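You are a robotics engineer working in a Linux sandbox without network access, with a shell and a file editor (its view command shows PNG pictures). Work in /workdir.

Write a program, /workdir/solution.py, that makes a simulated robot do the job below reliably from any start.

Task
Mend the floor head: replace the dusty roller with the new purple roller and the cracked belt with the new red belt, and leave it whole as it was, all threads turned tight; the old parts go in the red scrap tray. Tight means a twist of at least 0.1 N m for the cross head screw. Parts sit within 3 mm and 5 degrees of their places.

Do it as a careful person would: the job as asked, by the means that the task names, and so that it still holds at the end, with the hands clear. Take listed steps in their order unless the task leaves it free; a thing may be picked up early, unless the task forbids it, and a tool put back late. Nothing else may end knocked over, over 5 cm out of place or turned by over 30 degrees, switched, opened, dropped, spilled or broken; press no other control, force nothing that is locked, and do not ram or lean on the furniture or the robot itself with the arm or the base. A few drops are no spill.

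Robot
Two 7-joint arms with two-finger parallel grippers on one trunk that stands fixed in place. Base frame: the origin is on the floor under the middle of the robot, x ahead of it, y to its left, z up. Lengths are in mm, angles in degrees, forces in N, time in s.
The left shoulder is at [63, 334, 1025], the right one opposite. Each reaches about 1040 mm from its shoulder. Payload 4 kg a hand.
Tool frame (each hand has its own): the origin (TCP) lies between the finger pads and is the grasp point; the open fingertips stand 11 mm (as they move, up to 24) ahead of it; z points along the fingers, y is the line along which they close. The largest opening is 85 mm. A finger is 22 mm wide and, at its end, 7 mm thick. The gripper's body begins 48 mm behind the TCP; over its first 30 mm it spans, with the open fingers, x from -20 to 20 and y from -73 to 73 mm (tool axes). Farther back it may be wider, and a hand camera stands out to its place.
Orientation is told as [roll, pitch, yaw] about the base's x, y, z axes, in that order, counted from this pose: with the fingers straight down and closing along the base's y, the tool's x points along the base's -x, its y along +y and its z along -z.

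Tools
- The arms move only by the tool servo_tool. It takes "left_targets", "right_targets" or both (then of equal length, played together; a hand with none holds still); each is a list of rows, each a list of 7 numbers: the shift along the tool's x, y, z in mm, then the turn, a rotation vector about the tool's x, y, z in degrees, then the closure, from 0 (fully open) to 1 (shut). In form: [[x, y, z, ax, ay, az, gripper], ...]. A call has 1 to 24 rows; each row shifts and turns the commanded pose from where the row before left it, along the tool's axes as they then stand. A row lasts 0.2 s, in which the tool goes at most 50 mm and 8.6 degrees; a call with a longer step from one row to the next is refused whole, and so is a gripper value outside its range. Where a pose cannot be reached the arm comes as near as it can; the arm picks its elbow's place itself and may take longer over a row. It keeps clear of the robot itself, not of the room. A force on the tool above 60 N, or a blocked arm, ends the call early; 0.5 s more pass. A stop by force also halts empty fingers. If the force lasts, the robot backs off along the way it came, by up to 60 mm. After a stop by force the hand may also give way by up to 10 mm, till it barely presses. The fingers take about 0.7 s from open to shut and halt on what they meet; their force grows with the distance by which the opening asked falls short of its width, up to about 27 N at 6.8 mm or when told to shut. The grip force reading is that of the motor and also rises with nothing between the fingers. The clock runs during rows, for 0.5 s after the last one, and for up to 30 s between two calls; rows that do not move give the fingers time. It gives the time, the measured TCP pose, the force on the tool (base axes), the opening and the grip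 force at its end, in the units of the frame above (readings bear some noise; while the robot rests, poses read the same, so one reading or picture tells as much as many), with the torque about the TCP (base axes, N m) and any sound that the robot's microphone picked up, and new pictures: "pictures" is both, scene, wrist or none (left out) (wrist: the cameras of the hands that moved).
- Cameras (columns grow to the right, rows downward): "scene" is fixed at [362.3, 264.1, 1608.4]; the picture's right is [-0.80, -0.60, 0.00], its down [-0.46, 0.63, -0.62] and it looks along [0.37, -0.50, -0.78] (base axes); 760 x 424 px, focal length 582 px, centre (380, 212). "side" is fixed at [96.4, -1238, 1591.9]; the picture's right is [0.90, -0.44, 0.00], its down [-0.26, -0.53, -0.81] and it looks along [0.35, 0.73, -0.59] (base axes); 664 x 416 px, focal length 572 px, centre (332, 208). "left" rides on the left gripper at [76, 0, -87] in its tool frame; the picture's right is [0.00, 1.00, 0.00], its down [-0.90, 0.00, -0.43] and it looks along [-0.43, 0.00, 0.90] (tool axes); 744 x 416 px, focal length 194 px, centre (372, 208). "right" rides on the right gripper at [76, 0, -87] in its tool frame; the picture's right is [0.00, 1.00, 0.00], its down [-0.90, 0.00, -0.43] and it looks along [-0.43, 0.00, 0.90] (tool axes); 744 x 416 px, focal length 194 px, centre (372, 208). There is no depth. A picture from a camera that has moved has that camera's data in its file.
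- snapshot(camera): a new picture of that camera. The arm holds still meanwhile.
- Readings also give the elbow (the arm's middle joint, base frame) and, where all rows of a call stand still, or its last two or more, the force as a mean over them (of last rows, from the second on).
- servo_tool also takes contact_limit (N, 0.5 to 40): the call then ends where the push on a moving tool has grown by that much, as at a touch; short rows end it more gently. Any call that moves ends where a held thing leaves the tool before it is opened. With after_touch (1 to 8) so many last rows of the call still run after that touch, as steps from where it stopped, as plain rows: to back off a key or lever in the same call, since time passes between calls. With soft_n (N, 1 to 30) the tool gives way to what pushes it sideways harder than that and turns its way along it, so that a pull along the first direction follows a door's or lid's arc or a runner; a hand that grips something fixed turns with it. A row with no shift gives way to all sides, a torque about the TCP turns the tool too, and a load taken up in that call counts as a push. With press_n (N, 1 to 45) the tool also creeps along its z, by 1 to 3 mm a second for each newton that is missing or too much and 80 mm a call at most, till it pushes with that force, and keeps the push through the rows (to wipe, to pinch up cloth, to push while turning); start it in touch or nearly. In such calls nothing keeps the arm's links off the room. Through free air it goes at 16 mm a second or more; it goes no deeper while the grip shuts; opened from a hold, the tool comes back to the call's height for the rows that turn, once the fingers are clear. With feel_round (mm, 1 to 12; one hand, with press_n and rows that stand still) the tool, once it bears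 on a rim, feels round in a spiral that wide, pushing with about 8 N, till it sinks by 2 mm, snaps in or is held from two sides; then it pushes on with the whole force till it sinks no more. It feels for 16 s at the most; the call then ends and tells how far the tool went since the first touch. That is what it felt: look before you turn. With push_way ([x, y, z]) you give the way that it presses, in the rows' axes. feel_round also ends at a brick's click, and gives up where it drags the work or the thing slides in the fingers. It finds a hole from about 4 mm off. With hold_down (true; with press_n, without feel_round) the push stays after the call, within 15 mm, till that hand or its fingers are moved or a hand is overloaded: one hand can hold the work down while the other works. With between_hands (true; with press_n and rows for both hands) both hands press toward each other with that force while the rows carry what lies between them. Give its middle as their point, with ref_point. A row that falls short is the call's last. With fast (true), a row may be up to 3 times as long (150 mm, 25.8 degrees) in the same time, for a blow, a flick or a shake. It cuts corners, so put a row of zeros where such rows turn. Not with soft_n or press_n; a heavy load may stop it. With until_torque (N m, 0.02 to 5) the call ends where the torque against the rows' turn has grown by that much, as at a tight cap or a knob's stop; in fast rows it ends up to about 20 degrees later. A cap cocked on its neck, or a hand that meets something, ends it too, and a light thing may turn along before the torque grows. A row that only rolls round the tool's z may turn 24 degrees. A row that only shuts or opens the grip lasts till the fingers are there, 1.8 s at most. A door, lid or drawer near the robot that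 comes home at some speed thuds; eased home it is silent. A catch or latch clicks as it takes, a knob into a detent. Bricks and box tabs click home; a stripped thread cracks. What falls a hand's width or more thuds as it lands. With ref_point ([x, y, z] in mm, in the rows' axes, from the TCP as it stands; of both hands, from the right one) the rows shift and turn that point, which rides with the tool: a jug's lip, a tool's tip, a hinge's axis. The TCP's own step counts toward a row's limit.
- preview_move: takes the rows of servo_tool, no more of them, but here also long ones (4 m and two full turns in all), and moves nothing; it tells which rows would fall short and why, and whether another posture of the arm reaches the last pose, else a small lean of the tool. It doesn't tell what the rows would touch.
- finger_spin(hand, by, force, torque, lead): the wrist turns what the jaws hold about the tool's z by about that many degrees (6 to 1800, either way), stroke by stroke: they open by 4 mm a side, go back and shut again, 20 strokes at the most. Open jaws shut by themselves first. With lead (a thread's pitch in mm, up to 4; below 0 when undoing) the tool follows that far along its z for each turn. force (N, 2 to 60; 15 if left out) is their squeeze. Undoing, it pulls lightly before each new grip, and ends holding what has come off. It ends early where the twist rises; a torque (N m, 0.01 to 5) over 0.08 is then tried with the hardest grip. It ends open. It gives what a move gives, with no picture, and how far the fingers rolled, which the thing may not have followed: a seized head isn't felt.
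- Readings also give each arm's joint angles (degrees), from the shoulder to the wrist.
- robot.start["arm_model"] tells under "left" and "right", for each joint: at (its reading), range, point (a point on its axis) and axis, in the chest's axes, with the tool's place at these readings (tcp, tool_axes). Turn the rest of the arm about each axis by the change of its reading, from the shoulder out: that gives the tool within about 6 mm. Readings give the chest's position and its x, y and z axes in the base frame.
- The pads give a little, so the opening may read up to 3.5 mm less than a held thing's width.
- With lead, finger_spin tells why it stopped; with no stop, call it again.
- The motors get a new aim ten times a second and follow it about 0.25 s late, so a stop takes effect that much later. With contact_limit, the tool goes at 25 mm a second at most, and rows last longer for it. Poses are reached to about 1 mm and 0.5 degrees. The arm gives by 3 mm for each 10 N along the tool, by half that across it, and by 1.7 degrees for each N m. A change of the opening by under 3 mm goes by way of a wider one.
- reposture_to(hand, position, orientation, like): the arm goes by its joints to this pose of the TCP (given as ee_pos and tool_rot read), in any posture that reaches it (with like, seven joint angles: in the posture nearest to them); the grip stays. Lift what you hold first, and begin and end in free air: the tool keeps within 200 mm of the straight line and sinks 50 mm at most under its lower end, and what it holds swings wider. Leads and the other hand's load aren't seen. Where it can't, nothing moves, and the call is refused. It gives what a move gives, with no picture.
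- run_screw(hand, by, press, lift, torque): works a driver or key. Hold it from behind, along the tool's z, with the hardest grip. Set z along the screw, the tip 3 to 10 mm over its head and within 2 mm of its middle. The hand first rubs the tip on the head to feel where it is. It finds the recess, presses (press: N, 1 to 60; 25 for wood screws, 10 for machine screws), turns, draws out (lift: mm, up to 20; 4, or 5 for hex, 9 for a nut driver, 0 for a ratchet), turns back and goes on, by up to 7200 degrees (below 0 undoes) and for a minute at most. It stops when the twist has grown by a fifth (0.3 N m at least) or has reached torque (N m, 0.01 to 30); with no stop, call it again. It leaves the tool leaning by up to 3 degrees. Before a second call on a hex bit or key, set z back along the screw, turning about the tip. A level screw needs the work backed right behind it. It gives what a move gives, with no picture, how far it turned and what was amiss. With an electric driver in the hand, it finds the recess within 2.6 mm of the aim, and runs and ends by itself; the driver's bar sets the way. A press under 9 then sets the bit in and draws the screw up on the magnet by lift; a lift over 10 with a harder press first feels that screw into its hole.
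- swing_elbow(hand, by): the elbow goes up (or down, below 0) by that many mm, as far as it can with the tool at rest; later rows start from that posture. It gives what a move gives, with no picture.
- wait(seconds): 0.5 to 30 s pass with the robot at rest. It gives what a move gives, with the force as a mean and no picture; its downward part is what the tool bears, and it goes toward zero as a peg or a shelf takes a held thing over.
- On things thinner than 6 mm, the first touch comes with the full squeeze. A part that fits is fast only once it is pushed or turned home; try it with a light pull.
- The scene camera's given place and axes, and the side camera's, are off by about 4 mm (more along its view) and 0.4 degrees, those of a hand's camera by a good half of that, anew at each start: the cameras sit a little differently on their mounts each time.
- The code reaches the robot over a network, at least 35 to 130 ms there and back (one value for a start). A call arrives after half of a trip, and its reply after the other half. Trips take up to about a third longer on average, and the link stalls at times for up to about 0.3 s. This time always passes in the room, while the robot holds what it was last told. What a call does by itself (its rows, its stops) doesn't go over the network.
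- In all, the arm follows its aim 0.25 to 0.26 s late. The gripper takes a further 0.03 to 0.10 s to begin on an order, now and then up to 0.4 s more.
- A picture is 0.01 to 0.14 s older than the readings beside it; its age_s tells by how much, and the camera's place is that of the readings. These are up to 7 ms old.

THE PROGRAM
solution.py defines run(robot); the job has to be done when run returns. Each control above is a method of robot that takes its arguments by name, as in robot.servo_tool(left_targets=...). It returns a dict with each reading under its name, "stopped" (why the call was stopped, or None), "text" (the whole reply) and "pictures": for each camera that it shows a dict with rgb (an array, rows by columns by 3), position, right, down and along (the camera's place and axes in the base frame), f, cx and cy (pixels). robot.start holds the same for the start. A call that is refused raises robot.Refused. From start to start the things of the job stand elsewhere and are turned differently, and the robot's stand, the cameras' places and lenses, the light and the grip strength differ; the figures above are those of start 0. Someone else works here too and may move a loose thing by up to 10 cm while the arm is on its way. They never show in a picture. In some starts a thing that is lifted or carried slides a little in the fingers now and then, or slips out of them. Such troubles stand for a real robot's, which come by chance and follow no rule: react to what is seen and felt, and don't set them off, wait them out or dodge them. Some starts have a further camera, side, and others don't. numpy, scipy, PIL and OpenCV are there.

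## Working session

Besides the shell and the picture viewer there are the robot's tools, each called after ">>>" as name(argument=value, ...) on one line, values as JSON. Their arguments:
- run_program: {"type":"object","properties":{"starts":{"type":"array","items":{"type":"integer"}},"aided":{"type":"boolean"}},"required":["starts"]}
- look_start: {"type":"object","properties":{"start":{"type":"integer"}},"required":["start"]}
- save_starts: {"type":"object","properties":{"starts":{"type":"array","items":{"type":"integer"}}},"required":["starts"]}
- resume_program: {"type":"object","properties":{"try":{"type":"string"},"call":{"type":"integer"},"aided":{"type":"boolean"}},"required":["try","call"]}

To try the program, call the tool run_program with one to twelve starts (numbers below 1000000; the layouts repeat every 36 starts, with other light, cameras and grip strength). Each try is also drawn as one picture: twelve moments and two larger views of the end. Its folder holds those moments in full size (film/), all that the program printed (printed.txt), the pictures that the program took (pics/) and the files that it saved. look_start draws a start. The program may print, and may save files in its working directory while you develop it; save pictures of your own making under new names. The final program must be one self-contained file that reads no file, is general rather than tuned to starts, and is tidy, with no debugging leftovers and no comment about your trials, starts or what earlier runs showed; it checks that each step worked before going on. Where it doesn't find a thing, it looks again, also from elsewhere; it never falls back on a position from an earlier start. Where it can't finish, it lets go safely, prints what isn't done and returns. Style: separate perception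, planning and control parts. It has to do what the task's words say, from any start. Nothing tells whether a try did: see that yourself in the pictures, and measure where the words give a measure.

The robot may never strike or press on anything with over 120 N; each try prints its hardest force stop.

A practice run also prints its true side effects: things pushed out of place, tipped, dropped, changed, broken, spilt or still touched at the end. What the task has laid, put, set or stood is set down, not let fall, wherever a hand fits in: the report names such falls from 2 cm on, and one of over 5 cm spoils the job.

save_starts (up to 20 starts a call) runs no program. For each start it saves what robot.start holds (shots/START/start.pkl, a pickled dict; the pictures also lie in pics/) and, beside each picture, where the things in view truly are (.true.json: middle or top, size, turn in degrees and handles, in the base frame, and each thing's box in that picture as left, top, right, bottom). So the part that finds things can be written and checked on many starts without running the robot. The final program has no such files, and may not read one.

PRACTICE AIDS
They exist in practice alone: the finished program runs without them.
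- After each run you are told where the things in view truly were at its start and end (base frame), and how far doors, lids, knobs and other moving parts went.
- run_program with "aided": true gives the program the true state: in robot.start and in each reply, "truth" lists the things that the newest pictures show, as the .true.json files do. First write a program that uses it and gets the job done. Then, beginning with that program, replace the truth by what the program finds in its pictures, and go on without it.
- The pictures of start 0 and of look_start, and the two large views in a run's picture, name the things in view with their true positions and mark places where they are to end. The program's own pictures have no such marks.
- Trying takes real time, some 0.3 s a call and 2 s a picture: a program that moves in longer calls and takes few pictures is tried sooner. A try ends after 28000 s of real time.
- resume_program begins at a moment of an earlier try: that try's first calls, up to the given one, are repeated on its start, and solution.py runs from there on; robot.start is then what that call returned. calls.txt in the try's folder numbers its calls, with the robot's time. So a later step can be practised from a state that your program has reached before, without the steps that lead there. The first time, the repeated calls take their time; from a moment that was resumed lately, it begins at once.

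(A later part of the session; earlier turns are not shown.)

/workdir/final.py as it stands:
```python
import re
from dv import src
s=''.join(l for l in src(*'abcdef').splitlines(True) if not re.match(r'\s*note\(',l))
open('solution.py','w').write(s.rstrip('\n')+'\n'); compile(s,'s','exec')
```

>>> resume_program(try="110_start401", call=198, aided=true)

```text
start 401: the program ran to its end; ended at 486 s after 60 calls; force stops 0; side effects: none; picture: runs/112_start401/film.png
truly, at the start (base frame, mm): purple roller middle [552.0, -298.0, 743.0], turned -90.0 degrees; red belt middle [584.0, -485.0, 741.0], turned -90.0 degrees; yellow belt cover middle [685.0, -196.0, 767.0], turned -90.0 degrees; grey sole plate middle [685.0, -313.0, 786.0], turned -90.0 degrees; cross head screw middle [693.0, -238.0, 781.0], turned -90.0 degrees; cross head screw middle [693.0, -404.0, 781.0], turned -90.0 degrees; cross head screw middle [741.0, -255.0, 781.0], turned -90.0 degrees; cross head screw middle [741.0, -390.0, 781.0], turned -90.0 degrees; dusty roller middle [647.0, -303.0, 760.0], turned -90.0 degrees; scrap top [658.0, -620.0, 724.0], turned -90.0 degrees; electric cross screwdriver middle [829.0, -510.0, 879.0], turned -90.0 degrees; red scrap tray middle [658.0, -620.0, 732.0], turned -90.0 degrees; way bar (green end pushed in: it drives in; red: o middle [834.0, -510.0, 828.0], slid to -5.0 (shut -5.0, open 5.0); yellow bristle strip middle [610.0, -775.0, 785.0], turned -90.0 degrees; address label middle [713.0, 200.0, 795.0], turned -90.0 degrees; green bristle strip middle [660.0, -775.0, 785.0], turned -90.0 degrees
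truly, at the end (base frame, mm): purple roller middle [552.0, -298.0, 743.0], turned -90.0 degrees; red belt middle [584.0, -485.0, 741.0], turned -90.0 degrees; yellow belt cover middle [645.0, -91.0, 747.0], turned -90.0 degrees; grey sole plate middle [751.0, -332.0, 792.0], turned -90.0 degrees; cross head screw middle [759.0, -257.0, 787.0], turned -141.0 degrees; cross head screw middle [760.0, -423.0, 787.0], turned -97.0 degrees; cross head screw middle [807.0, -274.0, 788.0], turned 119.0 degrees; cross head screw middle [808.0, -408.0, 788.0], turned -121.0 degrees; dusty roller middle [664.0, -637.0, 742.0], turned 180.0 degrees; cracked belt middle [659.0, -582.0, 736.0], turned -90.0 degrees; scrap top [659.0, -621.0, 724.0], turned -90.0 degrees; red scrap tray middle [659.0, -621.0, 732.0], turned -90.0 degrees; green bristle strip middle [660.0, -775.0, 785.0], turned -90.0 degrees; yellow bristle strip middle [610.0, -775.0, 785.0], turned -90.0 degrees; green bristle strip middle [710.0, -775.0, 785.0], turned -90.0 degrees; way bar (green end pushed in: it drives in; red: o middle [834.0, -511.0, 828.0], slid to -5.0 (shut -5.0, open 5.0)
truly, parts that move: way bar (green end pushed in: it drives in; red: o slides from -5 (shut) to 5 (open) mm: -5 at the start, -5 to -5 on the way, -5 at the end; blue mailer right front ear turns from 90 (shut) to 0 (open) degrees: -0 at the start, -0 to -0 on the way, -0 at the end; blue mailer right outer wall turns from 90 (shut) to 0 (open) degrees: -0 at the start, -0 to -0 on the way, -0 at the end; blue mailer right wall top turns from 90 (shut) to 0 (open) degrees: 0 at the start, 0 to 0 on the way, 0 at the end; blue mailer front wall turns from 90 (shut) to 0 (open) degrees: 0 at the start, 0 to 0 on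 the way, 0 at the end; blue mailer right inner wall turns from 90 (shut) to 0 (open) degrees: 0 at the start, 0 to 0 on the way, 0 at the end; electric cross screwdriver shaft turns from 0 (shut) to 360 (open) degrees: 11378.5 at the start, 11378.5 to 11378.5 on the way, 11378.5 at the end
ok 1
```

```bash
cd /workdir && python final.py; d=$(ls -dt runs/* | head -1); echo $d; grep -v "VIEW\|w 8[45]\." $d/log.txt | sed 's/ J .*//; s/M [^ ]* //' | cut -c1-130 | tail -30
```

```text
runs/112_start401
192 r 23  637.7,-445.9,839.4   0.2,4.8,-178.5 F -0.2,-0.2,-0.5 w 50.4 
193 r 7 c 638.6,-444.9,809.6   0.2,4.8,-178.5 F 0.8,-0.5,0.6 w 50.4 
194 r 5 c 638.8,-445.2,801.7   0.2,4.8,-178.5 F 0.1,0.3,0.8 w 50.4 row 4: touch
195 r 1  638.4,-446,802.7   0.2,4.8,-178.5 F 0.3,-0.1,-0.7 w 50.4 
SETBACK something is in the way of the dusty roller
196 r 0 s 638.5,-446,802.8   0.2,4.8,-178.5 F 0.4,0.7,0.4 w 50.4 
197 r 12 c 636,-446.9,851.9   0.2,4.8,-178.5 F 0.1,0.6,0.1 w 50.4 
198 l 3  432.2,399.8,1050.7   0.1,-0.2,89.8 F 1.2,0.9,-0.1 w 44.8 
199 r 23  706.1,-530.8,866.1   -2,-2.3,20.2 F -0.4,-1.3,-0.5 w 50.4 
SPOT scrap tray [ 658.  -620.2  718.8] [ -0.    0.  179.8] | T -90.0
SPOT dusty roller [ 643.4 -446.3  744.6] [ 2.5  2.7 94.8] | T [639, -446, 744] 2.0 104
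213 r 1  768.1,-408.7,875.1   -3.7,-7,20.2 F -0.6,0.7,-0.8 w 43.3 
214 r 24  664.7,-491.1,826.4   -30,-8.8,173.9 F 0.1,0.1,0.8 w 43.3 
215 r 4  655.5,-498.1,821.6   -34,-3.3,-174.8 F -0.1,-0.1,0.2 w 43.3 
216 r 8 c 653.6,-481.2,796.8   -34,-3.3,-174.8 F -1,-1,-0.1 w 43.3 
217 r 5 c 652.4,-470.9,783.9   -34,-3.3,-174.8 F -0.4,-0.4,0.1 w 43.3 
218 r 7 c 649.5,-460.6,766.5   -34,-3.3,-174.8 F -0.3,0.2,-0.2 w 43.3 row 6: touch
219 r 1  649.4,-461.7,766.9   -34,-3.3,-174.9 F 0.6,1,0 w 43.3 
220 r 2  649.9,-461.1,767.3   -34.2,-3.2,-174.8 F 0.3,1.4,0.6 w 35.4 
221 r 10 c 650,-477.1,779.2   -34.6,-3.6,-175.2 F 0.1,3.6,1.9 w 34.8 
222 r 15 c 649.8,-479.9,829.4   -34.1,-3.3,-174.8 F -0.7,1,-0.7 w 34.8 
223 preview right hand would fall short: row 3, 4, 5 (row 3: joint 4 at its end (1 is at the shoulder); short by 79.0 mm and 10.0 
225 r 24  653.1,-555.1,859.8   2.9,1.7,87.9 F 0.7,0.2,-1.4 w 34.8 
226 r 24  654.1,-623.6,805   -34,0.2,0.4 F 0.3,0.2,-1.1 w 34.8 
227 r 1  654.1,-623.6,805   -34,0.2,0.4 F 0.2,0.2,-0.9 w 34.8 
230 r 3  654.1,-623.6,805   -34,0.2,0.4 F -0.7,-0.3,-1 w 34.8 
231 r 19 c 654.9,-623.7,766.8   -34,0,0.4 F 0.9,0.3,0.4 w 32.9 row 16: touch
232 r 1  654,-623.1,767   -34,0,0.4 F -1,-0.4,0.7 w 40.1 
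233 r 6  655.4,-598.1,803.4   -34,0,0.4 F 0.1,-0.3,-0.1 w 40.1 
END real 101
```

```bash
cd /workdir; cmp solution.py /tmp/solution_111.py && echo same; wc solution.py; ls runs | tail -5
```

```text
same
 2069 11587 98120 solution.py
110_start424
110_start426
110_start427
111_start410
112_start401
```

>>> run_program(starts=[431,432,433,434,435,436,437,438,439,440,441,442])

```text
start 431: the program ran to its end; ended at 794 s after 418 calls; force stops 0; side effects: none; picture: runs/113_start431/film.png
truly, at the start (base frame, mm): purple roller middle [552.0, -248.0, 743.0], turned -90.0 degrees; red belt middle [584.0, -435.0, 741.0], turned -90.0 degrees; yellow belt cover middle [685.0, -146.0, 767.0], turned -90.0 degrees; grey sole plate middle [685.0, -263.0, 786.0], turned -90.0 degrees; dusty roller middle [647.0, -253.0, 760.0], turned -90.0 degrees; scrap top [658.0, -570.0, 724.0], turned -90.0 degrees; address label middle [713.0, 250.0, 795.0], turned -90.0 degrees; electric cross screwdriver middle [829.0, -460.0, 879.0], turned -90.0 degrees; red scrap tray middle [658.0, -570.0, 732.0], turned -90.0 degrees; yellow bristle strip middle [610.0, -725.0, 785.0], turned -90.0 degrees; way bar (green end pushed in: it drives in; red: o middle [834.0, -460.0, 828.0], slid to -5.0 (shut -5.0, open 5.0); label feeder middle [761.0, 250.0, 757.0], turned -90.0 degrees; green bristle strip middle [660.0, -725.0, 785.0], turned -90.0 degrees; electric cross screwdriver shaft middle [828.0, -460.0, 775.0], turned to 0.0 degrees (shut 0.0, open 360.0); green bristle strip middle [710.0, -725.0, 785.0], turned -90.0 degrees; blue mailer right inner wall middle [560.0, 381.0, 721.0], turned to 0.0 degrees (shut 90.0, open 0.0)
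truly, at the end (base frame, mm): purple roller middle [647.0, -253.0, 760.0], turned -90.0 degrees; red belt middle [676.0, -149.0, 760.0], turned -90.0 degrees; yellow belt cover middle [685.0, -146.0, 767.0], turned -90.0 degrees; grey sole plate middle [685.0, -263.0, 786.0], turned -90.0 degrees; cross head screw middle [693.0, -188.0, 781.0], turned 16.0 degrees; dusty roller middle [658.0, -592.0, 742.0], turned 0.0 degrees; cracked belt middle [658.0, -542.0, 737.0], turned -90.0 degrees; scrap top [658.0, -571.0, 724.0], turned -90.0 degrees; blue mailer right front ear middle [477.0, 461.0, 721.0], turned to -0.0 degrees (shut 90.0, open 0.0); blue mailer right wall top middle [560.0, 415.0, 721.0], turned to 0.0 degrees (shut 90.0, open 0.0); blue mailer right inner wall middle [560.0, 381.0, 721.0], turned to 0.0 degrees (shut 90.0, open 0.0); blue mailer right outer wall middle [560.0, 450.0, 721.0], turned to -0.0 degrees (shut 90.0, open 0.0); electric cross screwdriver middle [828.0, -459.0, 879.0], turned -90.0 degrees; red scrap tray middle [658.0, -571.0, 732.0], turned -90.0 degrees; yellow bristle strip middle [610.0, -725.0, 785.0], turned -90.0 degrees; blue mailer front wall middle [475.0, 580.0, 721.0], turned to 0.0 degrees (shut 90.0, open 0.0)
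truly, parts that move: way bar (green end pushed in: it drives in; red: o slides from -5 (shut) to 5 (open) mm: -5 at the start, -5 to 5 on the way, 5 at the end; electric cross screwdriver shaft turns from 0 (shut) to 360 (open) degrees: 0 at the start, 0 to 11594.2 on the way, 4464.9 at the end; blue mailer right inner wall turns from 90 (shut) to 0 (open) degrees: 0 at the start, 0 to 0 on the way, 0 at the end; blue mailer right front ear turns from 90 (shut) to 0 (open) degrees: -0 at the start, -0 to -0 on the way, -0 at the end; blue mailer right wall top turns from 90 (shut) to 0 (open) degrees: 0 at the start, 0 to 0 on the way, 0 at the end; blue mailer right outer wall turns from 90 (shut) to 0 (open) degrees: -0 at the start, -0 to -0 on the way, -0 at the end; blue mailer front wall turns from 90 (shut) to 0 (open) degrees: 0 at the start, 0 to 0 on the way, 0 at the end; blue mailer right back ear turns from 90 (shut) to 0 (open) degrees: 0 at the start, 0 to 0 on the way, 0 at the end
The floor head is mended.

start 432: the program ran to its end; ended at 842 s after 425 calls; force stops 0; side effects: none; picture: runs/113_start432/film.png
truly, at the start (base frame, mm): purple roller middle [513.0, -279.0, 738.0], turned 88.0 degrees; red belt middle [584.0, -435.0, 741.0], turned -90.0 degrees; yellow belt cover middle [685.0, -146.0, 767.0], turned -90.0 degrees; grey sole plate middle [685.0, -263.0, 786.0], turned -90.0 degrees; cross head screw middle [693.0, -188.0, 781.0], turned -90.0 degrees; cross head screw middle [741.0, -205.0, 781.0], turned -90.0 degrees; dusty roller middle [647.0, -253.0, 760.0], turned -90.0 degrees; scrap top [658.0, -570.0, 724.0], turned -90.0 degrees; red scrap tray middle [658.0, -570.0, 732.0], turned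 -90.0 degrees; yellow bristle strip middle [610.0, -725.0, 785.0], turned -90.0 degrees; electric cross screwdriver middle [829.0, -460.0, 879.0], turned -90.0 degrees; green bristle strip middle [660.0, -725.0, 785.0], turned -90.0 degrees; green bristle strip middle [710.0, -725.0, 785.0], turned -90.0 degrees; way bar (green end pushed in: it drives in; red: o middle [834.0, -460.0, 828.0], slid to -5.0 (shut -5.0, open 5.0); electric cross screwdriver shaft middle [828.0, -460.0, 775.0], turned to 0.0 degrees (shut 0.0, open 360.0); yellow bristle strip middle [760.0, -725.0, 785.0], turned -90.0 degrees
truly, at the end (base frame, mm): purple roller middle [647.0, -253.0, 760.0], turned -90.0 degrees; red belt middle [676.0, -149.0, 760.0], turned -90.0 degrees; yellow belt cover middle [685.0, -146.0, 767.0], turned -90.0 degrees; grey sole plate middle [685.0, -263.0, 786.0], turned -90.0 degrees; cross head screw middle [693.0, -188.0, 781.0], turned 136.0 degrees; dusty roller middle [656.0, -583.0, 742.0], turned 0.0 degrees; cracked belt middle [658.0, -543.0, 737.0], turned -90.0 degrees; scrap top [658.0, -570.0, 724.0], turned -90.0 degrees; blue mailer right front ear middle [477.0, 461.0, 721.0], turned to -0.0 degrees (shut 90.0, open 0.0); blue mailer right wall top middle [560.0, 415.0, 721.0], turned to 0.0 degrees (shut 90.0, open 0.0); blue mailer right inner wall middle [560.0, 381.0, 721.0], turned to 0.0 degrees (shut 90.0, open 0.0); blue mailer right outer wall middle [560.0, 450.0, 721.0], turned to -0.0 degrees (shut 90.0, open 0.0); electric cross screwdriver middle [830.0, -460.0, 879.0], turned -89.0 degrees; red scrap tray middle [658.0, -570.0, 732.0], turned -90.0 degrees; yellow bristle strip middle [610.0, -725.0, 785.0], turned -90.0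 degrees; blue mailer front wall middle [475.0, 580.0, 721.0], turned to 0.0 degrees (shut 90.0, open 0.0)
truly, parts that move: way bar (green end pushed in: it drives in; red: o slides from -5 (shut) to 5 (open) mm: -5 at the start, -5 to 5 on the way, 5 at the end; electric cross screwdriver shaft turns from 0 (shut) to 360 (open) degrees: 0 at the start, 0 to 11536.3 on the way, 4488.9 at the end; blue mailer right front ear turns from 90 (shut) to 0 (open) degrees: -0 at the start, -0 to -0 on the way, -0 at the end; blue mailer right wall top turns from 90 (shut) to 0 (open) degrees: 0 at the start, 0 to 0 on the way, 0 at the end; blue mailer right inner wall turns from 90 (shut) to 0 (open) degrees: 0 at the start, 0 to 0 on the way, 0 at the end; blue mailer right outer wall turns from 90 (shut) to 0 (open) degrees: -0 at the start, -0 to -0 on the way, -0 at the end; blue mailer front wall turns from 90 (shut) to 0 (open) degrees: 0 at the start, 0 to 0 on the way, 0 at the end
The floor head is mended.

start 433: the program ran to its end; ended at 862 s after 441 calls; force stops 0; side effects: none; picture: runs/113_start433/film.png
truly, at the start (base frame, mm): purple roller middle [552.0, -248.0, 743.0], turned -90.0 degrees; red belt middle [619.0, -402.0, 733.0], turned 72.0 degrees; yellow belt cover middle [685.0, -146.0, 767.0], turned -90.0 degrees; grey sole plate middle [685.0, -263.0, 786.0], turned -90.0 degrees; cross head screw middle [693.0, -188.0, 781.0], turned -90.0 degrees; dusty roller middle [647.0, -253.0, 760.0], turned -90.0 degrees; scrap top [658.0, -570.0, 724.0], turned -90.0 degrees; electric cross screwdriver middle [829.0, -460.0, 879.0], turned -90.0 degrees; red scrap tray middle [658.0, -570.0, 732.0], turned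 -90.0 degrees; way bar (green end pushed in: it drives in; red: o middle [834.0, -460.0, 828.0], slid to -5.0 (shut -5.0, open 5.0); yellow bristle strip middle [610.0, -725.0, 785.0], turned -90.0 degrees; green bristle strip middle [660.0, -725.0, 785.0], turned -90.0 degrees; green bristle strip middle [710.0, -725.0, 785.0], turned -90.0 degrees; yellow bristle strip middle [760.0, -725.0, 785.0], turned -90.0 degrees
truly, at the end (base frame, mm): purple roller middle [647.0, -253.0, 760.0], turned -90.0 degrees; red belt middle [676.0, -149.0, 760.0], turned -90.0 degrees; yellow belt cover middle [685.0, -146.0, 767.0], turned -90.0 degrees; grey sole plate middle [685.0, -263.0, 786.0], turned -90.0 degrees; cross head screw middle [693.0, -188.0, 781.0], turned -150.0 degrees; dusty roller middle [660.0, -591.0, 742.0], turned -179.0 degrees; cracked belt middle [657.0, -543.0, 737.0], turned -90.0 degrees; scrap top [658.0, -569.0, 724.0], turned -90.0 degrees; blue mailer right front ear middle [477.0, 461.0, 721.0], turned to -0.0 degrees (shut 90.0, open 0.0); blue mailer right wall top middle [560.0, 415.0, 721.0], turned to 0.0 degrees (shut 90.0, open 0.0); blue mailer right inner wall middle [560.0, 381.0, 721.0], turned to 0.0 degrees (shut 90.0, open 0.0); blue mailer right outer wall middle [560.0, 450.0, 721.0], turned to -0.0 degrees (shut 90.0, open 0.0); electric cross screwdriver middle [830.0, -459.0, 879.0], turned -90.0 degrees; red scrap tray middle [658.0, -569.0, 732.0], turned -90.0 degrees; blue mailer front wall middle [475.0, 580.0, 721.0], turned to 0.0 degrees (shut 90.0, open 0.0); yellow bristle strip middle [610.0, -725.0, 785.0], turned -90.0 degrees
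truly, parts that move: way bar (green end pushed in: it drives in; red: o slides from -5 (shut) to 5 (open) mm: -5 at the start, -5 to 5 on the way, 5 at the end; blue mailer right front ear turns from 90 (shut) to 0 (open) degrees: -0 at the start, -0 to -0 on the way, -0 at the end; blue mailer right wall top turns from 90 (shut) to 0 (open) degrees: 0 at the start, 0 to 0 on the way, 0 at the end; blue mailer right inner wall turns from 90 (shut) to 0 (open) degrees: 0 at the start, 0 to 0 on the way, 0 at the end; blue mailer right outer wall turns from 90 (shut) to 0 (open) degrees: -0 at the start, -0 to -0 on the way, -0 at the end; blue mailer front wall turns from 90 (shut) to 0 (open) degrees: 0 at the start, 0 to 0 on the way, 0 at the end; electric cross screwdriver shaft turns from 0 (shut) to 360 (open) degrees: 0 at the start, 0 to 11077.8 on the way, 4117.8 at the end
The floor head is mended.

start 434: the program ran to its end; ended at 1032 s after 511 calls; force stops 0; side effects: none; picture: runs/113_start434/film.png
truly, at the start (base frame, mm): purple roller middle [694.0, -57.0, 738.0], turned 170.0 degrees; red belt middle [504.0, -199.0, 724.0], turned -110.0 degrees; yellow belt cover middle [685.0, -146.0, 767.0], turned -90.0 degrees; grey sole plate middle [685.0, -263.0, 786.0], turned -90.0 degrees; cross head screw middle [693.0, -188.0, 781.0], turned -90.0 degrees; cross head screw middle [741.0, -205.0, 781.0], turned -90.0 degrees; dusty roller middle [647.0, -253.0, 760.0], turned -90.0 degrees; scrap top [658.0, -570.0, 724.0], turned -90.0 degrees; electric cross screwdriver middle [829.0, -460.0, 879.0], turned -90.0 degrees; red scrap tray middle [658.0, -570.0, 732.0], turned -90.0 degrees; way bar (green end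 pushed in: it drives in; red: o middle [834.0, -460.0, 828.0], slid to -5.0 (shut -5.0, open 5.0); yellow bristle strip middle [610.0, -725.0, 785.0], turned -90.0 degrees; electric cross screwdriver shaft middle [828.0, -460.0, 775.0], turned to 0.0 degrees (shut 0.0, open 360.0); green bristle strip middle [660.0, -725.0, 785.0], turned -90.0 degrees
truly, at the end (base frame, mm): purple roller middle [647.0, -253.0, 760.0], turned -90.0 degrees; red belt middle [677.0, -149.0, 760.0], turned -90.0 degrees; yellow belt cover middle [685.0, -146.0, 767.0], turned -90.0 degrees; grey sole plate middle [685.0, -263.0, 786.0], turned -90.0 degrees; cross head screw middle [693.0, -188.0, 781.0], turned -178.0 degrees; cross head screw middle [741.0, -205.0, 781.0], turned 166.0 degrees; dusty roller middle [658.0, -584.0, 742.0], turned -180.0 degrees; cracked belt middle [660.0, -542.0, 737.0], turned -89.0 degrees; scrap top [658.0, -569.0, 724.0], turned -90.0 degrees; blue mailer right front ear middle [477.0, 461.0, 721.0], turned to -0.0 degrees (shut 90.0, open 0.0); blue mailer right wall top middle [560.0, 415.0, 721.0], turned to 0.0 degrees (shut 90.0, open 0.0); blue mailer right inner wall middle [560.0, 381.0, 721.0], turned to 0.0 degrees (shut 90.0, open 0.0); blue mailer right outer wall middle [560.0, 450.0, 721.0], turned to -0.0 degrees (shut 90.0, open 0.0); electric cross screwdriver middle [829.0, -461.0, 879.0], turned -90.0 degrees; red scrap tray middle [658.0, -569.0, 732.0], turned -90.0 degrees; blue mailer front wall middle [475.0, 580.0, 721.0], turned to 0.0 degrees (shut 90.0, open 0.0)
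truly, parts that move: way bar (green end pushed in: it drives in; red: o slides from -5 (shut) to 5 (open) mm: -5 at the start, -5 to 5 on the way, 5 at the end; electric cross screwdriver shaft turns from 0 (shut) to 360 (open) degrees: 0 at the start, 0 to 12219.7 on the way, 5310.3 at the end; blue mailer right front ear turns from 90 (shut) to 0 (open) degrees: -0 at the start, -0 to -0 on the way, -0 at the end; blue mailer right wall top turns from 90 (shut) to 0 (open) degrees: 0 at the start, 0 to 0 on the way, 0 at the end; blue mailer right inner wall turns from 90 (shut) to 0 (open) degrees: 0 at the start, 0 to 0 on the way, 0 at the end; blue mailer right outer wall turns from 90 (shut) to 0 (open) degrees: -0 at the start, -0 to -0 on the way, -0 at the end; blue mailer front wall turns from 90 (shut) to 0 (open) degrees: 0 at the start, 0 to 0 on the way, 0 at the end; blue mailer right back ear turns from 90 (shut) to 0 (open) degrees: 0 at the start, 0 to 0 on the way, 0 at the end
The floor head is mended.

start 435: the program ran to its end; ended at 788 s after 421 calls; force stops 0; side effects: none; picture: runs/113_start435/film.png
truly, at the start (base frame, mm): purple roller middle [552.0, -248.0, 743.0], turned -90.0 degrees; red belt middle [611.0, -476.0, 733.0], turned -113.0 degrees; yellow belt cover middle [685.0, -146.0, 767.0], turned -90.0 degrees; grey sole plate middle [685.0, -263.0, 786.0], turned -90.0 degrees; dusty roller middle [647.0, -253.0, 760.0], turned -90.0 degrees; scrap top [658.0, -570.0, 724.0], turned -90.0 degrees; address label middle [713.0, 250.0, 795.0], turned -90.0 degrees; electric cross screwdriver middle [829.0, -460.0, 879.0], turned -90.0 degrees; label feeder middle [761.0, 250.0, 757.0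], turned -90.0 degrees; red scrap tray middle [658.0, -570.0, 732.0], turned -90.0 degrees; yellow bristle strip middle [610.0, -725.0, 785.0], turned -90.0 degrees
truly, at the end (base frame, mm): purple roller middle [647.0, -253.0, 760.0], turned -90.0 degrees; red belt middle [676.0, -148.0, 760.0], turned -90.0 degrees; yellow belt cover middle [686.0, -146.0, 767.0], turned -90.0 degrees; grey sole plate middle [685.0, -263.0, 786.0], turned -90.0 degrees; cross head screw middle [693.0, -188.0, 781.0], turned -133.0 degrees; dusty roller middle [661.0, -583.0, 742.0], turned -180.0 degrees; cracked belt middle [658.0, -543.0, 737.0], turned -90.0 degrees; scrap top [659.0, -570.0, 724.0], turned -90.0 degrees; blue mailer right front ear middle [476.0, 461.0, 721.0], turned to -0.0 degrees (shut 90.0, open 0.0); blue mailer right wall top middle [560.0, 415.0, 721.0], turned to 0.0 degrees (shut 90.0, open 0.0); blue mailer right inner wall middle [560.0, 381.0, 721.0], turned to 0.0 degrees (shut 90.0, open 0.0); blue mailer right outer wall middle [560.0, 450.0, 721.0], turned to -0.0 degrees (shut 90.0, open 0.0); electric cross screwdriver middle [827.0, -462.0, 879.0], turned -89.0 degrees; red scrap tray middle [659.0, -570.0, 732.0], turned -90.0 degrees; yellow bristle strip middle [610.0, -725.0, 785.0], turned -90.0 degrees; blue mailer front wall middle [475.0, 580.0, 721.0], turned to 0.0 degrees (shut 90.0, open 0.0)
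truly, parts that move: blue mailer right front ear turns from 90 (shut) to 0 (open) degrees: -0 at the start, -0 to -0 on the way, -0 at the end; blue mailer right wall top turns from 90 (shut) to 0 (open) degrees: 0 at the start, 0 to 0 on the way, 0 at the end; blue mailer right inner wall turns from 90 (shut) to 0 (open) degrees: 0 at the start, 0 to 0 on the way, 0 at the end; blue mailer right outer wall turns from 90 (shut) to 0 (open) degrees: -0 at the start, -0 to -0 on the way, -0 at the end; blue mailer front wall turns from 90 (shut) to 0 (open) degrees: 0 at the start, 0 to 0 on the way, 0 at the end; blue mailer right back ear turns from 90 (shut) to 0 (open) degrees: 0 at the start, 0 to 0 on the way, 0 at the end; way bar (green end pushed in: it drives in; red: o slides from -5 (shut) to 5 (open) mm: -5 at the start, -5 to 5 on the way, 5 at the end; electric cross screwdriver shaft turns from 0 (shut) to 360 (open) degrees: 0 at the start, 0 to 11527.8 on the way, 4545.5 at the end
The floor head is mended.

start 436: the program ran to its end; ended at 920 s after 458 calls; force stops 0; side effects: none; picture: runs/113_start436/film.png
truly, at the start (base frame, mm): purple roller middle [552.0, -248.0, 743.0], turned -90.0 degrees; red belt middle [544.0, -407.0, 733.0], turned 82.0 degrees; yellow belt cover middle [685.0, -146.0, 767.0], turned -90.0 degrees; grey sole plate middle [685.0, -263.0, 786.0], turned -90.0 degrees; cross head screw middle [693.0, -188.0, 781.0], turned -90.0 degrees; cross head screw middle [741.0, -205.0, 781.0], turned -90.0 degrees; dusty roller middle [647.0, -253.0, 760.0], turned -90.0 degrees; scrap top [658.0, -570.0, 724.0], turned -90.0 degrees; yellow bristle strip middle [610.0, -725.0, 785.0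], turned -90.0 degrees; red scrap tray middle [658.0, -570.0, 732.0], turned -90.0 degrees; green bristle strip middle [660.0, -725.0, 785.0], turned -90.0 degrees; green bristle strip middle [710.0, -725.0, 785.0], turned -90.0 degrees; electric cross screwdriver middle [829.0, -460.0, 879.0], turned -90.0 degrees; yellow bristle strip middle [760.0, -725.0, 785.0], turned -90.0 degrees
truly, at the end (base frame, mm): purple roller middle [647.0, -253.0, 760.0], turned -90.0 degrees; red belt middle [676.0, -149.0, 760.0], turned -89.0 degrees; yellow belt cover middle [685.0, -146.0, 767.0], turned -90.0 degrees; grey sole plate middle [685.0, -263.0, 786.0], turned -90.0 degrees; cross head screw middle [693.0, -188.0, 781.0], turned 105.0 degrees; cross head screw middle [741.0, -205.0, 781.0], turned -143.0 degrees; dusty roller middle [658.0, -583.0, 742.0], turned -179.0 degrees; cracked belt middle [660.0, -542.0, 737.0], turned -89.0 degrees; scrap top [658.0, -570.0, 724.0], turned -90.0 degrees; blue mailer right front ear middle [476.0, 461.0, 721.0], turned to -0.0 degrees (shut 90.0, open 0.0); blue mailer right wall top middle [560.0, 415.0, 721.0], turned to 0.0 degrees (shut 90.0, open 0.0); blue mailer right inner wall middle [560.0, 381.0, 721.0], turned to 0.0 degrees (shut 90.0, open 0.0); blue mailer right outer wall middle [560.0, 450.0, 721.0], turned to -0.0 degrees (shut 90.0, open 0.0); electric cross screwdriver middle [826.0, -462.0, 879.0], turned -90.0 degrees; red scrap tray middle [658.0, -570.0, 732.0], turned -90.0 degrees; yellow bristle strip middle [610.0, -725.0, 785.0], turned -90.0 degrees
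truly, parts that move: blue mailer right front ear turns from 90 (shut) to 0 (open) degrees: -0 at the start, -0 to -0 on the way, -0 at the end; blue mailer right wall top turns from 90 (shut) to 0 (open) degrees: 0 at the start, 0 to 0 on the way, 0 at the end; blue mailer right inner wall turns from 90 (shut) to 0 (open) degrees: 0 at the start, 0 to 0 on the way, 0 at the end; blue mailer right outer wall turns from 90 (shut) to 0 (open) degrees: -0 at the start, -0 to -0 on the way, -0 at the end; blue mailer front wall turns from 90 (shut) to 0 (open) degrees: 0 at the start, 0 to 0 on the way, 0 at the end; way bar (green end pushed in: it drives in; red: o slides from -5 (shut) to 5 (open) mm: -5 at the start, -5 to 5 on the way, 5 at the end; electric cross screwdriver shaft turns from 0 (shut) to 360 (open) degrees: 0 at the start, 0 to 12216.7 on the way, 5203 at the end; blue mailer right back ear turns from 90 (shut) to 0 (open) degrees: 0 at the start, 0 to 0 on the way, 0 at the end
The floor head is mended.

start 437: the program ran to its end; ended at 793 s after 419 calls; force stops 0; side effects: none; picture: runs/113_start437/film.png
truly, at the start (base frame, mm): purple roller middle [552.0, -298.0, 743.0], turned -90.0 degrees; red belt middle [584.0, -485.0, 741.0], turned -90.0 degrees; yellow belt cover middle [685.0, -196.0, 767.0], turned -90.0 degrees; grey sole plate middle [685.0, -313.0, 786.0], turned -90.0 degrees; dusty roller middle [647.0, -303.0, 760.0], turned -90.0 degrees; scrap top [658.0, -620.0, 724.0], turned -90.0 degrees; red scrap tray middle [658.0, -620.0, 732.0], turned -90.0 degrees; yellow bristle strip middle [610.0, -775.0, 785.0], turned -90.0 degrees; electric cross screwdriver middle [829.0, -510.0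, 879.0], turned -90.0 degrees; green bristle strip middle [660.0, -775.0, 785.0], turned -90.0 degrees; green bristle strip middle [710.0, -775.0, 785.0], turned -90.0 degrees; yellow bristle strip middle [760.0, -775.0, 785.0], turned -90.0 degrees
truly, at the end (base frame, mm): purple roller middle [647.0, -304.0, 760.0], turned -90.0 degrees; red belt middle [676.0, -199.0, 760.0], turned -89.0 degrees; yellow belt cover middle [685.0, -196.0, 767.0], turned -90.0 degrees; grey sole plate middle [685.0, -313.0, 786.0], turned -90.0 degrees; cross head screw middle [693.0, -238.0, 781.0], turned -56.0 degrees; dusty roller middle [656.0, -633.0, 742.0], turned -180.0 degrees; cracked belt middle [658.0, -593.0, 737.0], turned -90.0 degrees; scrap top [658.0, -620.0, 724.0], turned -90.0 degrees; blue mailer right front ear middle [477.0, 411.0, 721.0], turned to -0.0 degrees (shut 90.0, open 0.0); blue mailer right outer wall middle [560.0, 400.0, 721.0], turned to -0.0 degrees (shut 90.0, open 0.0); blue mailer right wall top middle [560.0, 365.0, 721.0], turned to 0.0 degrees (shut 90.0, open 0.0); blue mailer front wall middle [475.0, 530.0, 721.0], turned to 0.0 degrees (shut 90.0, open 0.0); blue mailer right inner wall middle [560.0, 331.0, 721.0], turned to 0.0 degrees (shut 90.0, open 0.0); electric cross screwdriver middle [829.0, -510.0, 879.0], turned -89.0 degrees; blue mailer middle [560.0, 530.0, 721.0], turned -90.0 degrees; red scrap tray middle [658.0, -620.0, 732.0], turned -90.0 degrees
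truly, parts that move: blue mailer right front ear turns from 90 (shut) to 0 (open) degrees: -0 at the start, -0 to -0 on the way, -0 at the end; blue mailer right outer wall turns from 90 (shut) to 0 (open) degrees: -0 at the start, -0 to -0 on the way, -0 at the end; blue mailer right wall top turns from 90 (shut) to 0 (open) degrees: 0 at the start, 0 to 0 on the way, 0 at the end; blue mailer front wall turns from 90 (shut) to 0 (open) degrees: 0 at the start, 0 to 0 on the way, 0 at the end; blue mailer right inner wall turns from 90 (shut) to 0 (open) degrees: 0 at the start, 0 to 0 on the way, 0 at the end; blue mailer right back ear turns from 90 (shut) to 0 (open) degrees: 0 at the start, 0 to 0 on the way, 0 at the end; way bar (green end pushed in: it drives in; red: o slides from -5 (shut) to 5 (open) mm: -5 at the start, -5 to 5 on the way, 5 at the end; electric cross screwdriver shaft turns from 0 (shut) to 360 (open) degrees: 0 at the start, 0 to 11049.5 on the way, 3920.3 at the end
The floor head is mended.

start 438: the program ran to its end; ended at 903 s after 462 calls; force stops 0; side effects: none; picture: runs/113_start438/film.png
truly, at the start (base frame, mm): purple roller middle [552.0, -248.0, 743.0], turned -90.0 degrees; red belt middle [535.0, -479.0, 724.0], turned -5.0 degrees; yellow belt cover middle [685.0, -146.0, 767.0], turned -90.0 degrees; grey sole plate middle [685.0, -263.0, 786.0], turned -90.0 degrees; cross head screw middle [693.0, -188.0, 781.0], turned -90.0 degrees; dusty roller middle [647.0, -253.0, 760.0], turned -90.0 degrees; scrap top [658.0, -570.0, 724.0], turned -90.0 degrees; yellow bristle strip middle [610.0, -725.0, 785.0], turned -90.0 degrees; green bristle strip middle [660.0, -725.0, 785.0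], turned -90.0 degrees; red scrap tray middle [658.0, -570.0, 732.0], turned -90.0 degrees; green bristle strip middle [710.0, -725.0, 785.0], turned -90.0 degrees; electric cross screwdriver middle [829.0, -460.0, 879.0], turned -90.0 degrees; yellow bristle strip middle [760.0, -725.0, 785.0], turned -90.0 degrees; way bar (green end pushed in: it drives in; red: o middle [834.0, -460.0, 828.0], slid to -5.0 (shut -5.0, open 5.0); electric cross screwdriver shaft middle [828.0, -460.0, 775.0], turned to 0.0 degrees (shut 0.0, open 360.0)
truly, at the end (base frame, mm): purple roller middle [647.0, -253.0, 760.0], turned -90.0 degrees; red belt middle [676.0, -148.0, 760.0], turned -88.0 degrees; yellow belt cover middle [685.0, -146.0, 767.0], turned -90.0 degrees; grey sole plate middle [685.0, -263.0, 786.0], turned -90.0 degrees; cross head screw middle [693.0, -188.0, 781.0], turned -45.0 degrees; dusty roller middle [658.0, -585.0, 742.0], turned 180.0 degrees; cracked belt middle [658.0, -543.0, 737.0], turned -89.0 degrees; scrap top [658.0, -569.0, 724.0], turned -90.0 degrees; blue mailer right front ear middle [476.0, 461.0, 721.0], turned to -0.0 degrees (shut 90.0, open 0.0); blue mailer right inner wall middle [560.0, 381.0, 721.0], turned to 0.0 degrees (shut 90.0, open 0.0); blue mailer right wall top middle [560.0, 415.0, 721.0], turned to 0.0 degrees (shut 90.0, open 0.0); blue mailer right outer wall middle [560.0, 450.0, 721.0], turned to -0.0 degrees (shut 90.0, open 0.0); electric cross screwdriver middle [830.0, -459.0, 879.0], turned -90.0 degrees; red scrap tray middle [658.0, -569.0, 732.0], turned -90.0 degrees; yellow bristle strip middle [610.0, -725.0, 785.0], turned -90.0 degrees; blue mailer front wall middle [475.0, 580.0, 721.0], turned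 to 0.0 degrees (shut 90.0, open 0.0)
truly, parts that move: way bar (green end pushed in: it drives in; red: o slides from -5 (shut) to 5 (open) mm: -5 at the start, -5 to 5 on the way, 5 at the end; electric cross screwdriver shaft turns from 0 (shut) to 360 (open) degrees: 0 at the start, 0 to 10648 on the way, 2202.5 at the end; blue mailer right front ear turns from 90 (shut) to 0 (open) degrees: -0 at the start, -0 to -0 on the way, -0 at the end; blue mailer right wall top turns from 90 (shut) to 0 (open) degrees: 0 at the start, 0 to 0 on the way, 0 at the end; blue mailer right inner wall turns from 90 (shut) to 0 (open) degrees: 0 at the start, 0 to 0 on the way, 0 at the end; blue mailer right outer wall turns from 90 (shut) to 0 (open) degrees: -0 at the start, -0 to -0 on the way, -0 at the end; blue mailer front wall turns from 90 (shut) to 0 (open) degrees: 0 at the start, 0 to 0 on the way, 0 at the end; blue mailer right back ear turns from 90 (shut) to 0 (open) degrees: 0 at the start, 0 to 0 on the way, 0 at the end
The floor head is mended.

start 439: the program ran to its end; ended at 1058 s after 535 calls; force stops 0; side effects: none; picture: runs/113_start439/film.png
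truly, at the start (base frame, mm): purple roller middle [552.0, -248.0, 743.0], turned -90.0 degrees; red belt middle [500.0, -441.0, 724.0], turned 11.0 degrees; yellow belt cover middle [685.0, -146.0, 767.0], turned -90.0 degrees; grey sole plate middle [685.0, -263.0, 786.0], turned -90.0 degrees; cross head screw middle [693.0, -188.0, 781.0], turned -90.0 degrees; cross head screw middle [741.0, -205.0, 781.0], turned -90.0 degrees; dusty roller middle [647.0, -253.0, 760.0], turned -90.0 degrees; scrap top [658.0, -570.0, 724.0], turned -90.0 degrees; red scrap tray middle [658.0, -570.0, 732.0], turned -90.0 degrees; yellow bristle strip middle [610.0, -725.0, 785.0], turned -90.0 degrees; green bristle strip middle [660.0, -725.0, 785.0], turned -90.0 degrees; electric cross screwdriver middle [829.0, -460.0, 879.0], turned -90.0 degrees; green bristle strip middle [710.0, -725.0, 785.0], turned -90.0 degrees; way bar (green end pushed in: it drives in; red: o middle [834.0, -460.0, 828.0], slid to -5.0 (shut -5.0, open 5.0); yellow bristle strip middle [760.0, -725.0, 785.0], turned -90.0 degrees; electric cross screwdriver shaft middle [828.0, -460.0, 775.0], turned to 0.0 degrees (shut 0.0, open 360.0)
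truly, at the end (base frame, mm): purple roller middle [647.0, -253.0, 760.0], turned -90.0 degrees; red belt middle [676.0, -148.0, 760.0], turned -89.0 degrees; yellow belt cover middle [685.0, -146.0, 767.0], turned -90.0 degrees; grey sole plate middle [685.0, -263.0, 786.0], turned -90.0 degrees; cross head screw middle [693.0, -188.0, 781.0], turned -53.0 degrees; cross head screw middle [741.0, -205.0, 781.0], turned -180.0 degrees; dusty roller middle [659.0, -590.0, 742.0], turned -1.0 degrees; cracked belt middle [658.0, -543.0, 737.0], turned -90.0 degrees; scrap top [658.0, -570.0, 724.0], turned -90.0 degrees; blue mailer right front ear middle [476.0, 461.0, 721.0], turned to -0.0 degrees (shut 90.0, open 0.0); blue mailer right wall top middle [560.0, 415.0, 721.0], turned to 0.0 degrees (shut 90.0, open 0.0); blue mailer right inner wall middle [560.0, 381.0, 721.0], turned to 0.0 degrees (shut 90.0, open 0.0); blue mailer right outer wall middle [560.0, 450.0, 721.0], turned to -0.0 degrees (shut 90.0, open 0.0); electric cross screwdriver middle [830.0, -460.0, 879.0], turned -90.0 degrees; red scrap tray middle [658.0, -570.0, 732.0], turned -90.0 degrees; blue mailer front wall middle [475.0, 580.0, 721.0], turned to 0.0 degrees (shut 90.0, open 0.0)
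truly, parts that move: way bar (green end pushed in: it drives in; red: o slides from -5 (shut) to 5 (open) mm: -5 at the start, -5 to 5 on the way, 5 at the end; electric cross screwdriver shaft turns from 0 (shut) to 360 (open) degrees: 0 at the start, 0 to 11159.6 on the way, 4085.3 at the end; blue mailer right front ear turns from 90 (shut) to 0 (open) degrees: -0 at the start, -0 to -0 on the way, -0 at the end; blue mailer right wall top turns from 90 (shut) to 0 (open) degrees: 0 at the start, 0 to 0 on the way, 0 at the end; blue mailer right inner wall turns from 90 (shut) to 0 (open) degrees: 0 at the start, 0 to 0 on the way, 0 at the end; blue mailer right outer wall turns from 90 (shut) to 0 (open) degrees: -0 at the start, -0 to -0 on the way, -0 at the end; blue mailer front wall turns from 90 (shut) to 0 (open) degrees: 0 at the start, 0 to 0 on the way, 0 at the end; blue mailer right back ear turns from 90 (shut) to 0 (open) degrees: 0 at the start, 0 to 0 on the way, 0 at the end
The floor head is mended.

start 440: the program ran to its end; ended at 885 s after 456 calls; force stops 0; side effects: none; picture: runs/113_start440/film.png
truly, at the start (base frame, mm): purple roller middle [552.0, -248.0, 743.0], turned -90.0 degrees; red belt middle [499.0, -424.0, 724.0], turned -29.0 degrees; yellow belt cover middle [685.0, -146.0, 767.0], turned -90.0 degrees; grey sole plate middle [685.0, -263.0, 786.0], turned -90.0 degrees; cross head screw middle [693.0, -188.0, 781.0], turned -90.0 degrees; cross head screw middle [741.0, -205.0, 781.0], turned -90.0 degrees; dusty roller middle [647.0, -253.0, 760.0], turned -90.0 degrees; scrap top [658.0, -570.0, 724.0], turned -90.0 degrees; electric cross screwdriver middle [829.0, -460.0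, 879.0], turned -90.0 degrees; red scrap tray middle [658.0, -570.0, 732.0], turned -90.0 degrees; yellow bristle strip middle [610.0, -725.0, 785.0], turned -90.0 degrees; way bar (green end pushed in: it drives in; red: o middle [834.0, -460.0, 828.0], slid to -5.0 (shut -5.0, open 5.0); green bristle strip middle [660.0, -725.0, 785.0], turned -90.0 degrees; electric cross screwdriver shaft middle [828.0, -460.0, 775.0], turned to 0.0 degrees (shut 0.0, open 360.0); green bristle strip middle [710.0, -725.0, 785.0], turned -90.0 degrees; yellow bristle strip middle [760.0, -725.0, 785.0], turned -90.0 degrees
truly, at the end (base frame, mm): purple roller middle [647.0, -254.0, 760.0], turned -90.0 degrees; red belt middle [675.0, -149.0, 760.0], turned -90.0 degrees; yellow belt cover middle [685.0, -146.0, 767.0], turned -90.0 degrees; grey sole plate middle [685.0, -263.0, 786.0], turned -90.0 degrees; cross head screw middle [693.0, -188.0, 781.0], turned -83.0 degrees; cross head screw middle [741.0, -205.0, 781.0], turned 157.0 degrees; dusty roller middle [656.0, -590.0, 743.0], turned -180.0 degrees; cracked belt middle [659.0, -544.0, 737.0], turned -89.0 degrees; scrap top [658.0, -569.0, 724.0], turned -90.0 degrees; blue mailer right front ear middle [477.0, 461.0, 721.0], turned to -0.0 degrees (shut 90.0, open 0.0); blue mailer right wall top middle [560.0, 415.0, 721.0], turned to 0.0 degrees (shut 90.0, open 0.0); blue mailer right inner wall middle [560.0, 381.0, 721.0], turned to 0.0 degrees (shut 90.0, open 0.0); blue mailer right outer wall middle [560.0, 450.0, 721.0], turned to -0.0 degrees (shut 90.0, open 0.0); electric cross screwdriver middle [828.0, -459.0, 879.0], turned -90.0 degrees; red scrap tray middle [658.0, -569.0, 732.0], turned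 -90.0 degrees; blue mailer front wall middle [475.0, 580.0, 721.0], turned to 0.0 degrees (shut 90.0, open 0.0)
truly, parts that move: way bar (green end pushed in: it drives in; red: o slides from -5 (shut) to 5 (open) mm: -5 at the start, -5 to 5 on the way, 5 at the end; electric cross screwdriver shaft turns from 0 (shut) to 360 (open) degrees: 0 at the start, 0 to 11145.6 on the way, 3964.4 at the end; blue mailer right front ear turns from 90 (shut) to 0 (open) degrees: -0 at the start, -0 to -0 on the way, -0 at the end; blue mailer right wall top turns from 90 (shut) to 0 (open) degrees: 0 at the start, 0 to 0 on the way, 0 at the end; blue mailer right inner wall turns from 90 (shut) to 0 (open) degrees: 0 at the start, 0 to 0 on the way, 0 at the end; blue mailer right outer wall turns from 90 (shut) to 0 (open) degrees: -0 at the start, -0 to -0 on the way, -0 at the end; blue mailer front wall turns from 90 (shut) to 0 (open) degrees: 0 at the start, 0 to 0 on the way, 0 at the end
The floor head is mended.

start 441: the program ran to its end; ended at 943 s after 478 calls; force stops 0; side effects: none; picture: runs/113_start441/film.png
truly, at the start (base frame, mm): purple roller middle [552.0, -248.0, 743.0], turned -90.0 degrees; red belt middle [842.0, -364.0, 724.0], turned -87.0 degrees; yellow belt cover middle [685.0, -146.0, 767.0], turned -90.0 degrees; grey sole plate middle [685.0, -263.0, 786.0], turned -90.0 degrees; dusty roller middle [647.0, -253.0, 760.0], turned -90.0 degrees; scrap top [658.0, -570.0, 724.0], turned -90.0 degrees; address label middle [713.0, 250.0, 795.0], turned -90.0 degrees
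truly, at the end (base frame, mm): purple roller middle [647.0, -253.0, 760.0], turned -90.0 degrees; red belt middle [676.0, -148.0, 760.0], turned -91.0 degrees; yellow belt cover middle [685.0, -146.0, 767.0], turned -90.0 degrees; grey sole plate middle [685.0, -263.0, 786.0], turned -90.0 degrees; cross head screw middle [693.0, -188.0, 781.0], turned -127.0 degrees; dusty roller middle [657.0, -593.0, 742.0], turned 0.0 degrees; cracked belt middle [658.0, -544.0, 737.0], turned -90.0 degrees; scrap top [658.0, -571.0, 724.0], turned -90.0 degrees; blue mailer right front ear middle [477.0, 461.0, 721.0], turned to -0.0 degrees (shut 90.0, open 0.0); blue mailer right wall top middle [560.0, 415.0, 721.0], turned to 0.0 degrees (shut 90.0, open 0.0); blue mailer right inner wall middle [560.0, 381.0, 721.0], turned to 0.0 degrees (shut 90.0, open 0.0); blue mailer right outer wall middle [560.0, 450.0, 721.0], turned to -0.0 degrees (shut 90.0, open 0.0); electric cross screwdriver middle [830.0, -460.0, 879.0], turned -90.0 degrees; red scrap tray middle [658.0, -571.0, 732.0], turned -90.0 degrees; yellow bristle strip middle [610.0, -725.0, 785.0], turned -90.0 degrees; blue mailer front wall middle [475.0, 580.0, 721.0], turned to 0.0 degrees (shut 90.0, open 0.0)
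truly, parts that move: blue mailer right front ear turns from 90 (shut) to 0 (open) degrees: -0 at the start, -0 to -0 on the way, -0 at the end; blue mailer right wall top turns from 90 (shut) to 0 (open) degrees: 0 at the start, 0 to 0 on the way, 0 at the end; blue mailer right inner wall turns from 90 (shut) to 0 (open) degrees: 0 at the start, 0 to 0 on the way, 0 at the end; blue mailer right outer wall turns from 90 (shut) to 0 (open) degrees: -0 at the start, -0 to -0 on the way, -0 at the end; blue mailer front wall turns from 90 (shut) to 0 (open) degrees: 0 at the start, 0 to 0 on the way, 0 at the end; blue mailer right back ear turns from 90 (shut) to 0 (open) degrees: 0 at the start, 0 to 0 on the way, 0 at the end; blue mailer back wall turns from 90 (shut) to 0 (open) degrees: -0 at the start, -0 to -0 on the way, -0 at the end; blue mailer left front ear turns from 90 (shut) to 0 (open) degrees: -0 at the start, -0 to -0 on the way, -0 at the end
The floor head is mended.

start 442: the program ran to its end; ended at 855 s after 445 calls; force stops 0; side effects: none; picture: runs/113_start442/film.png
truly, at the start (base frame, mm): purple roller middle [674.0, -68.0, 738.0], turned 6.0 degrees; red belt middle [584.0, -435.0, 741.0], turned -90.0 degrees; yellow belt cover middle [685.0, -146.0, 767.0], turned -90.0 degrees; grey sole plate middle [685.0, -263.0, 786.0], turned -90.0 degrees; cross head screw middle [693.0, -188.0, 781.0], turned -90.0 degrees; cross head screw middle [741.0, -205.0, 781.0], turned -90.0 degrees; cross head screw middle [741.0, -340.0, 781.0], turned -90.0 degrees; dusty roller middle [647.0, -253.0, 760.0], turned -90.0 degrees; scrap top [658.0, -570.0, 724.0], turned -90.0 degrees; yellow bristle strip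 middle [610.0, -725.0, 785.0], turned -90.0 degrees; red scrap tray middle [658.0, -570.0, 732.0], turned -90.0 degrees; green bristle strip middle [660.0, -725.0, 785.0], turned -90.0 degrees; electric cross screwdriver middle [829.0, -460.0, 879.0], turned -90.0 degrees; address label middle [713.0, 250.0, 795.0], turned -90.0 degrees; green bristle strip middle [710.0, -725.0, 785.0], turned -90.0 degrees; way bar (green end pushed in: it drives in; red: o middle [834.0, -460.0, 828.0], slid to -5.0 (shut -5.0, open 5.0)
truly, at the end (base frame, mm): purple roller middle [647.0, -254.0, 760.0], turned -90.0 degrees; red belt middle [676.0, -149.0, 760.0], turned -89.0 degrees; yellow belt cover middle [685.0, -146.0, 767.0], turned -90.0 degrees; grey sole plate middle [685.0, -264.0, 786.0], turned -90.0 degrees; cross head screw middle [693.0, -188.0, 781.0], turned -77.0 degrees; cross head screw middle [741.0, -205.0, 781.0], turned -105.0 degrees; dusty roller middle [661.0, -591.0, 742.0], turned 0.0 degrees; cracked belt middle [661.0, -543.0, 737.0], turned -89.0 degrees; scrap top [658.0, -570.0, 724.0], turned -90.0 degrees; blue mailer right front ear middle [477.0, 461.0, 721.0], turned to -0.0 degrees (shut 90.0, open 0.0); blue mailer right inner wall middle [560.0, 381.0, 721.0], turned to 0.0 degrees (shut 90.0, open 0.0); blue mailer right wall top middle [560.0, 415.0, 721.0], turned to 0.0 degrees (shut 90.0, open 0.0); blue mailer right outer wall middle [560.0, 450.0, 721.0], turned to -0.0 degrees (shut 90.0, open 0.0); electric cross screwdriver middle [830.0, -457.0, 879.0], turned -89.0 degrees; red scrap tray middle [658.0, -570.0, 732.0], turned -90.0 degrees; yellow bristle strip middle [610.0, -725.0, 785.0], turned -90.0 degrees
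truly, parts that move: way bar (green end pushed in: it drives in; red: o slides from -5 (shut) to 5 (open) mm: -5 at the start, -5 to 5 on the way, 5 at the end; blue mailer right front ear turns from 90 (shut) to 0 (open) degrees: -0 at the start, -0 to -0 on the way, -0 at the end; blue mailer right wall top turns from 90 (shut) to 0 (open) degrees: 0 at the start, 0 to 0 on the way, 0 at the end; blue mailer right inner wall turns from 90 (shut) to 0 (open) degrees: 0 at the start, 0 to 0 on the way, 0 at the end; blue mailer right outer wall turns from 90 (shut) to 0 (open) degrees: -0 at the start, -0 to -0 on the way, -0 at the end; electric cross screwdriver shaft turns from 0 (shut) to 360 (open) degrees: 0 at the start, 0 to 13063.1 on the way, 5820.7 at the end; blue mailer front wall turns from 90 (shut) to 0 (open) degrees: 0 at the start, 0 to 0 on the way, 0 at the end; blue mailer right back ear turns from 90 (shut) to 0 (open) degrees: 0 at the start, 0 to 0 on the way, 0 at the end
The floor head is mended.
```

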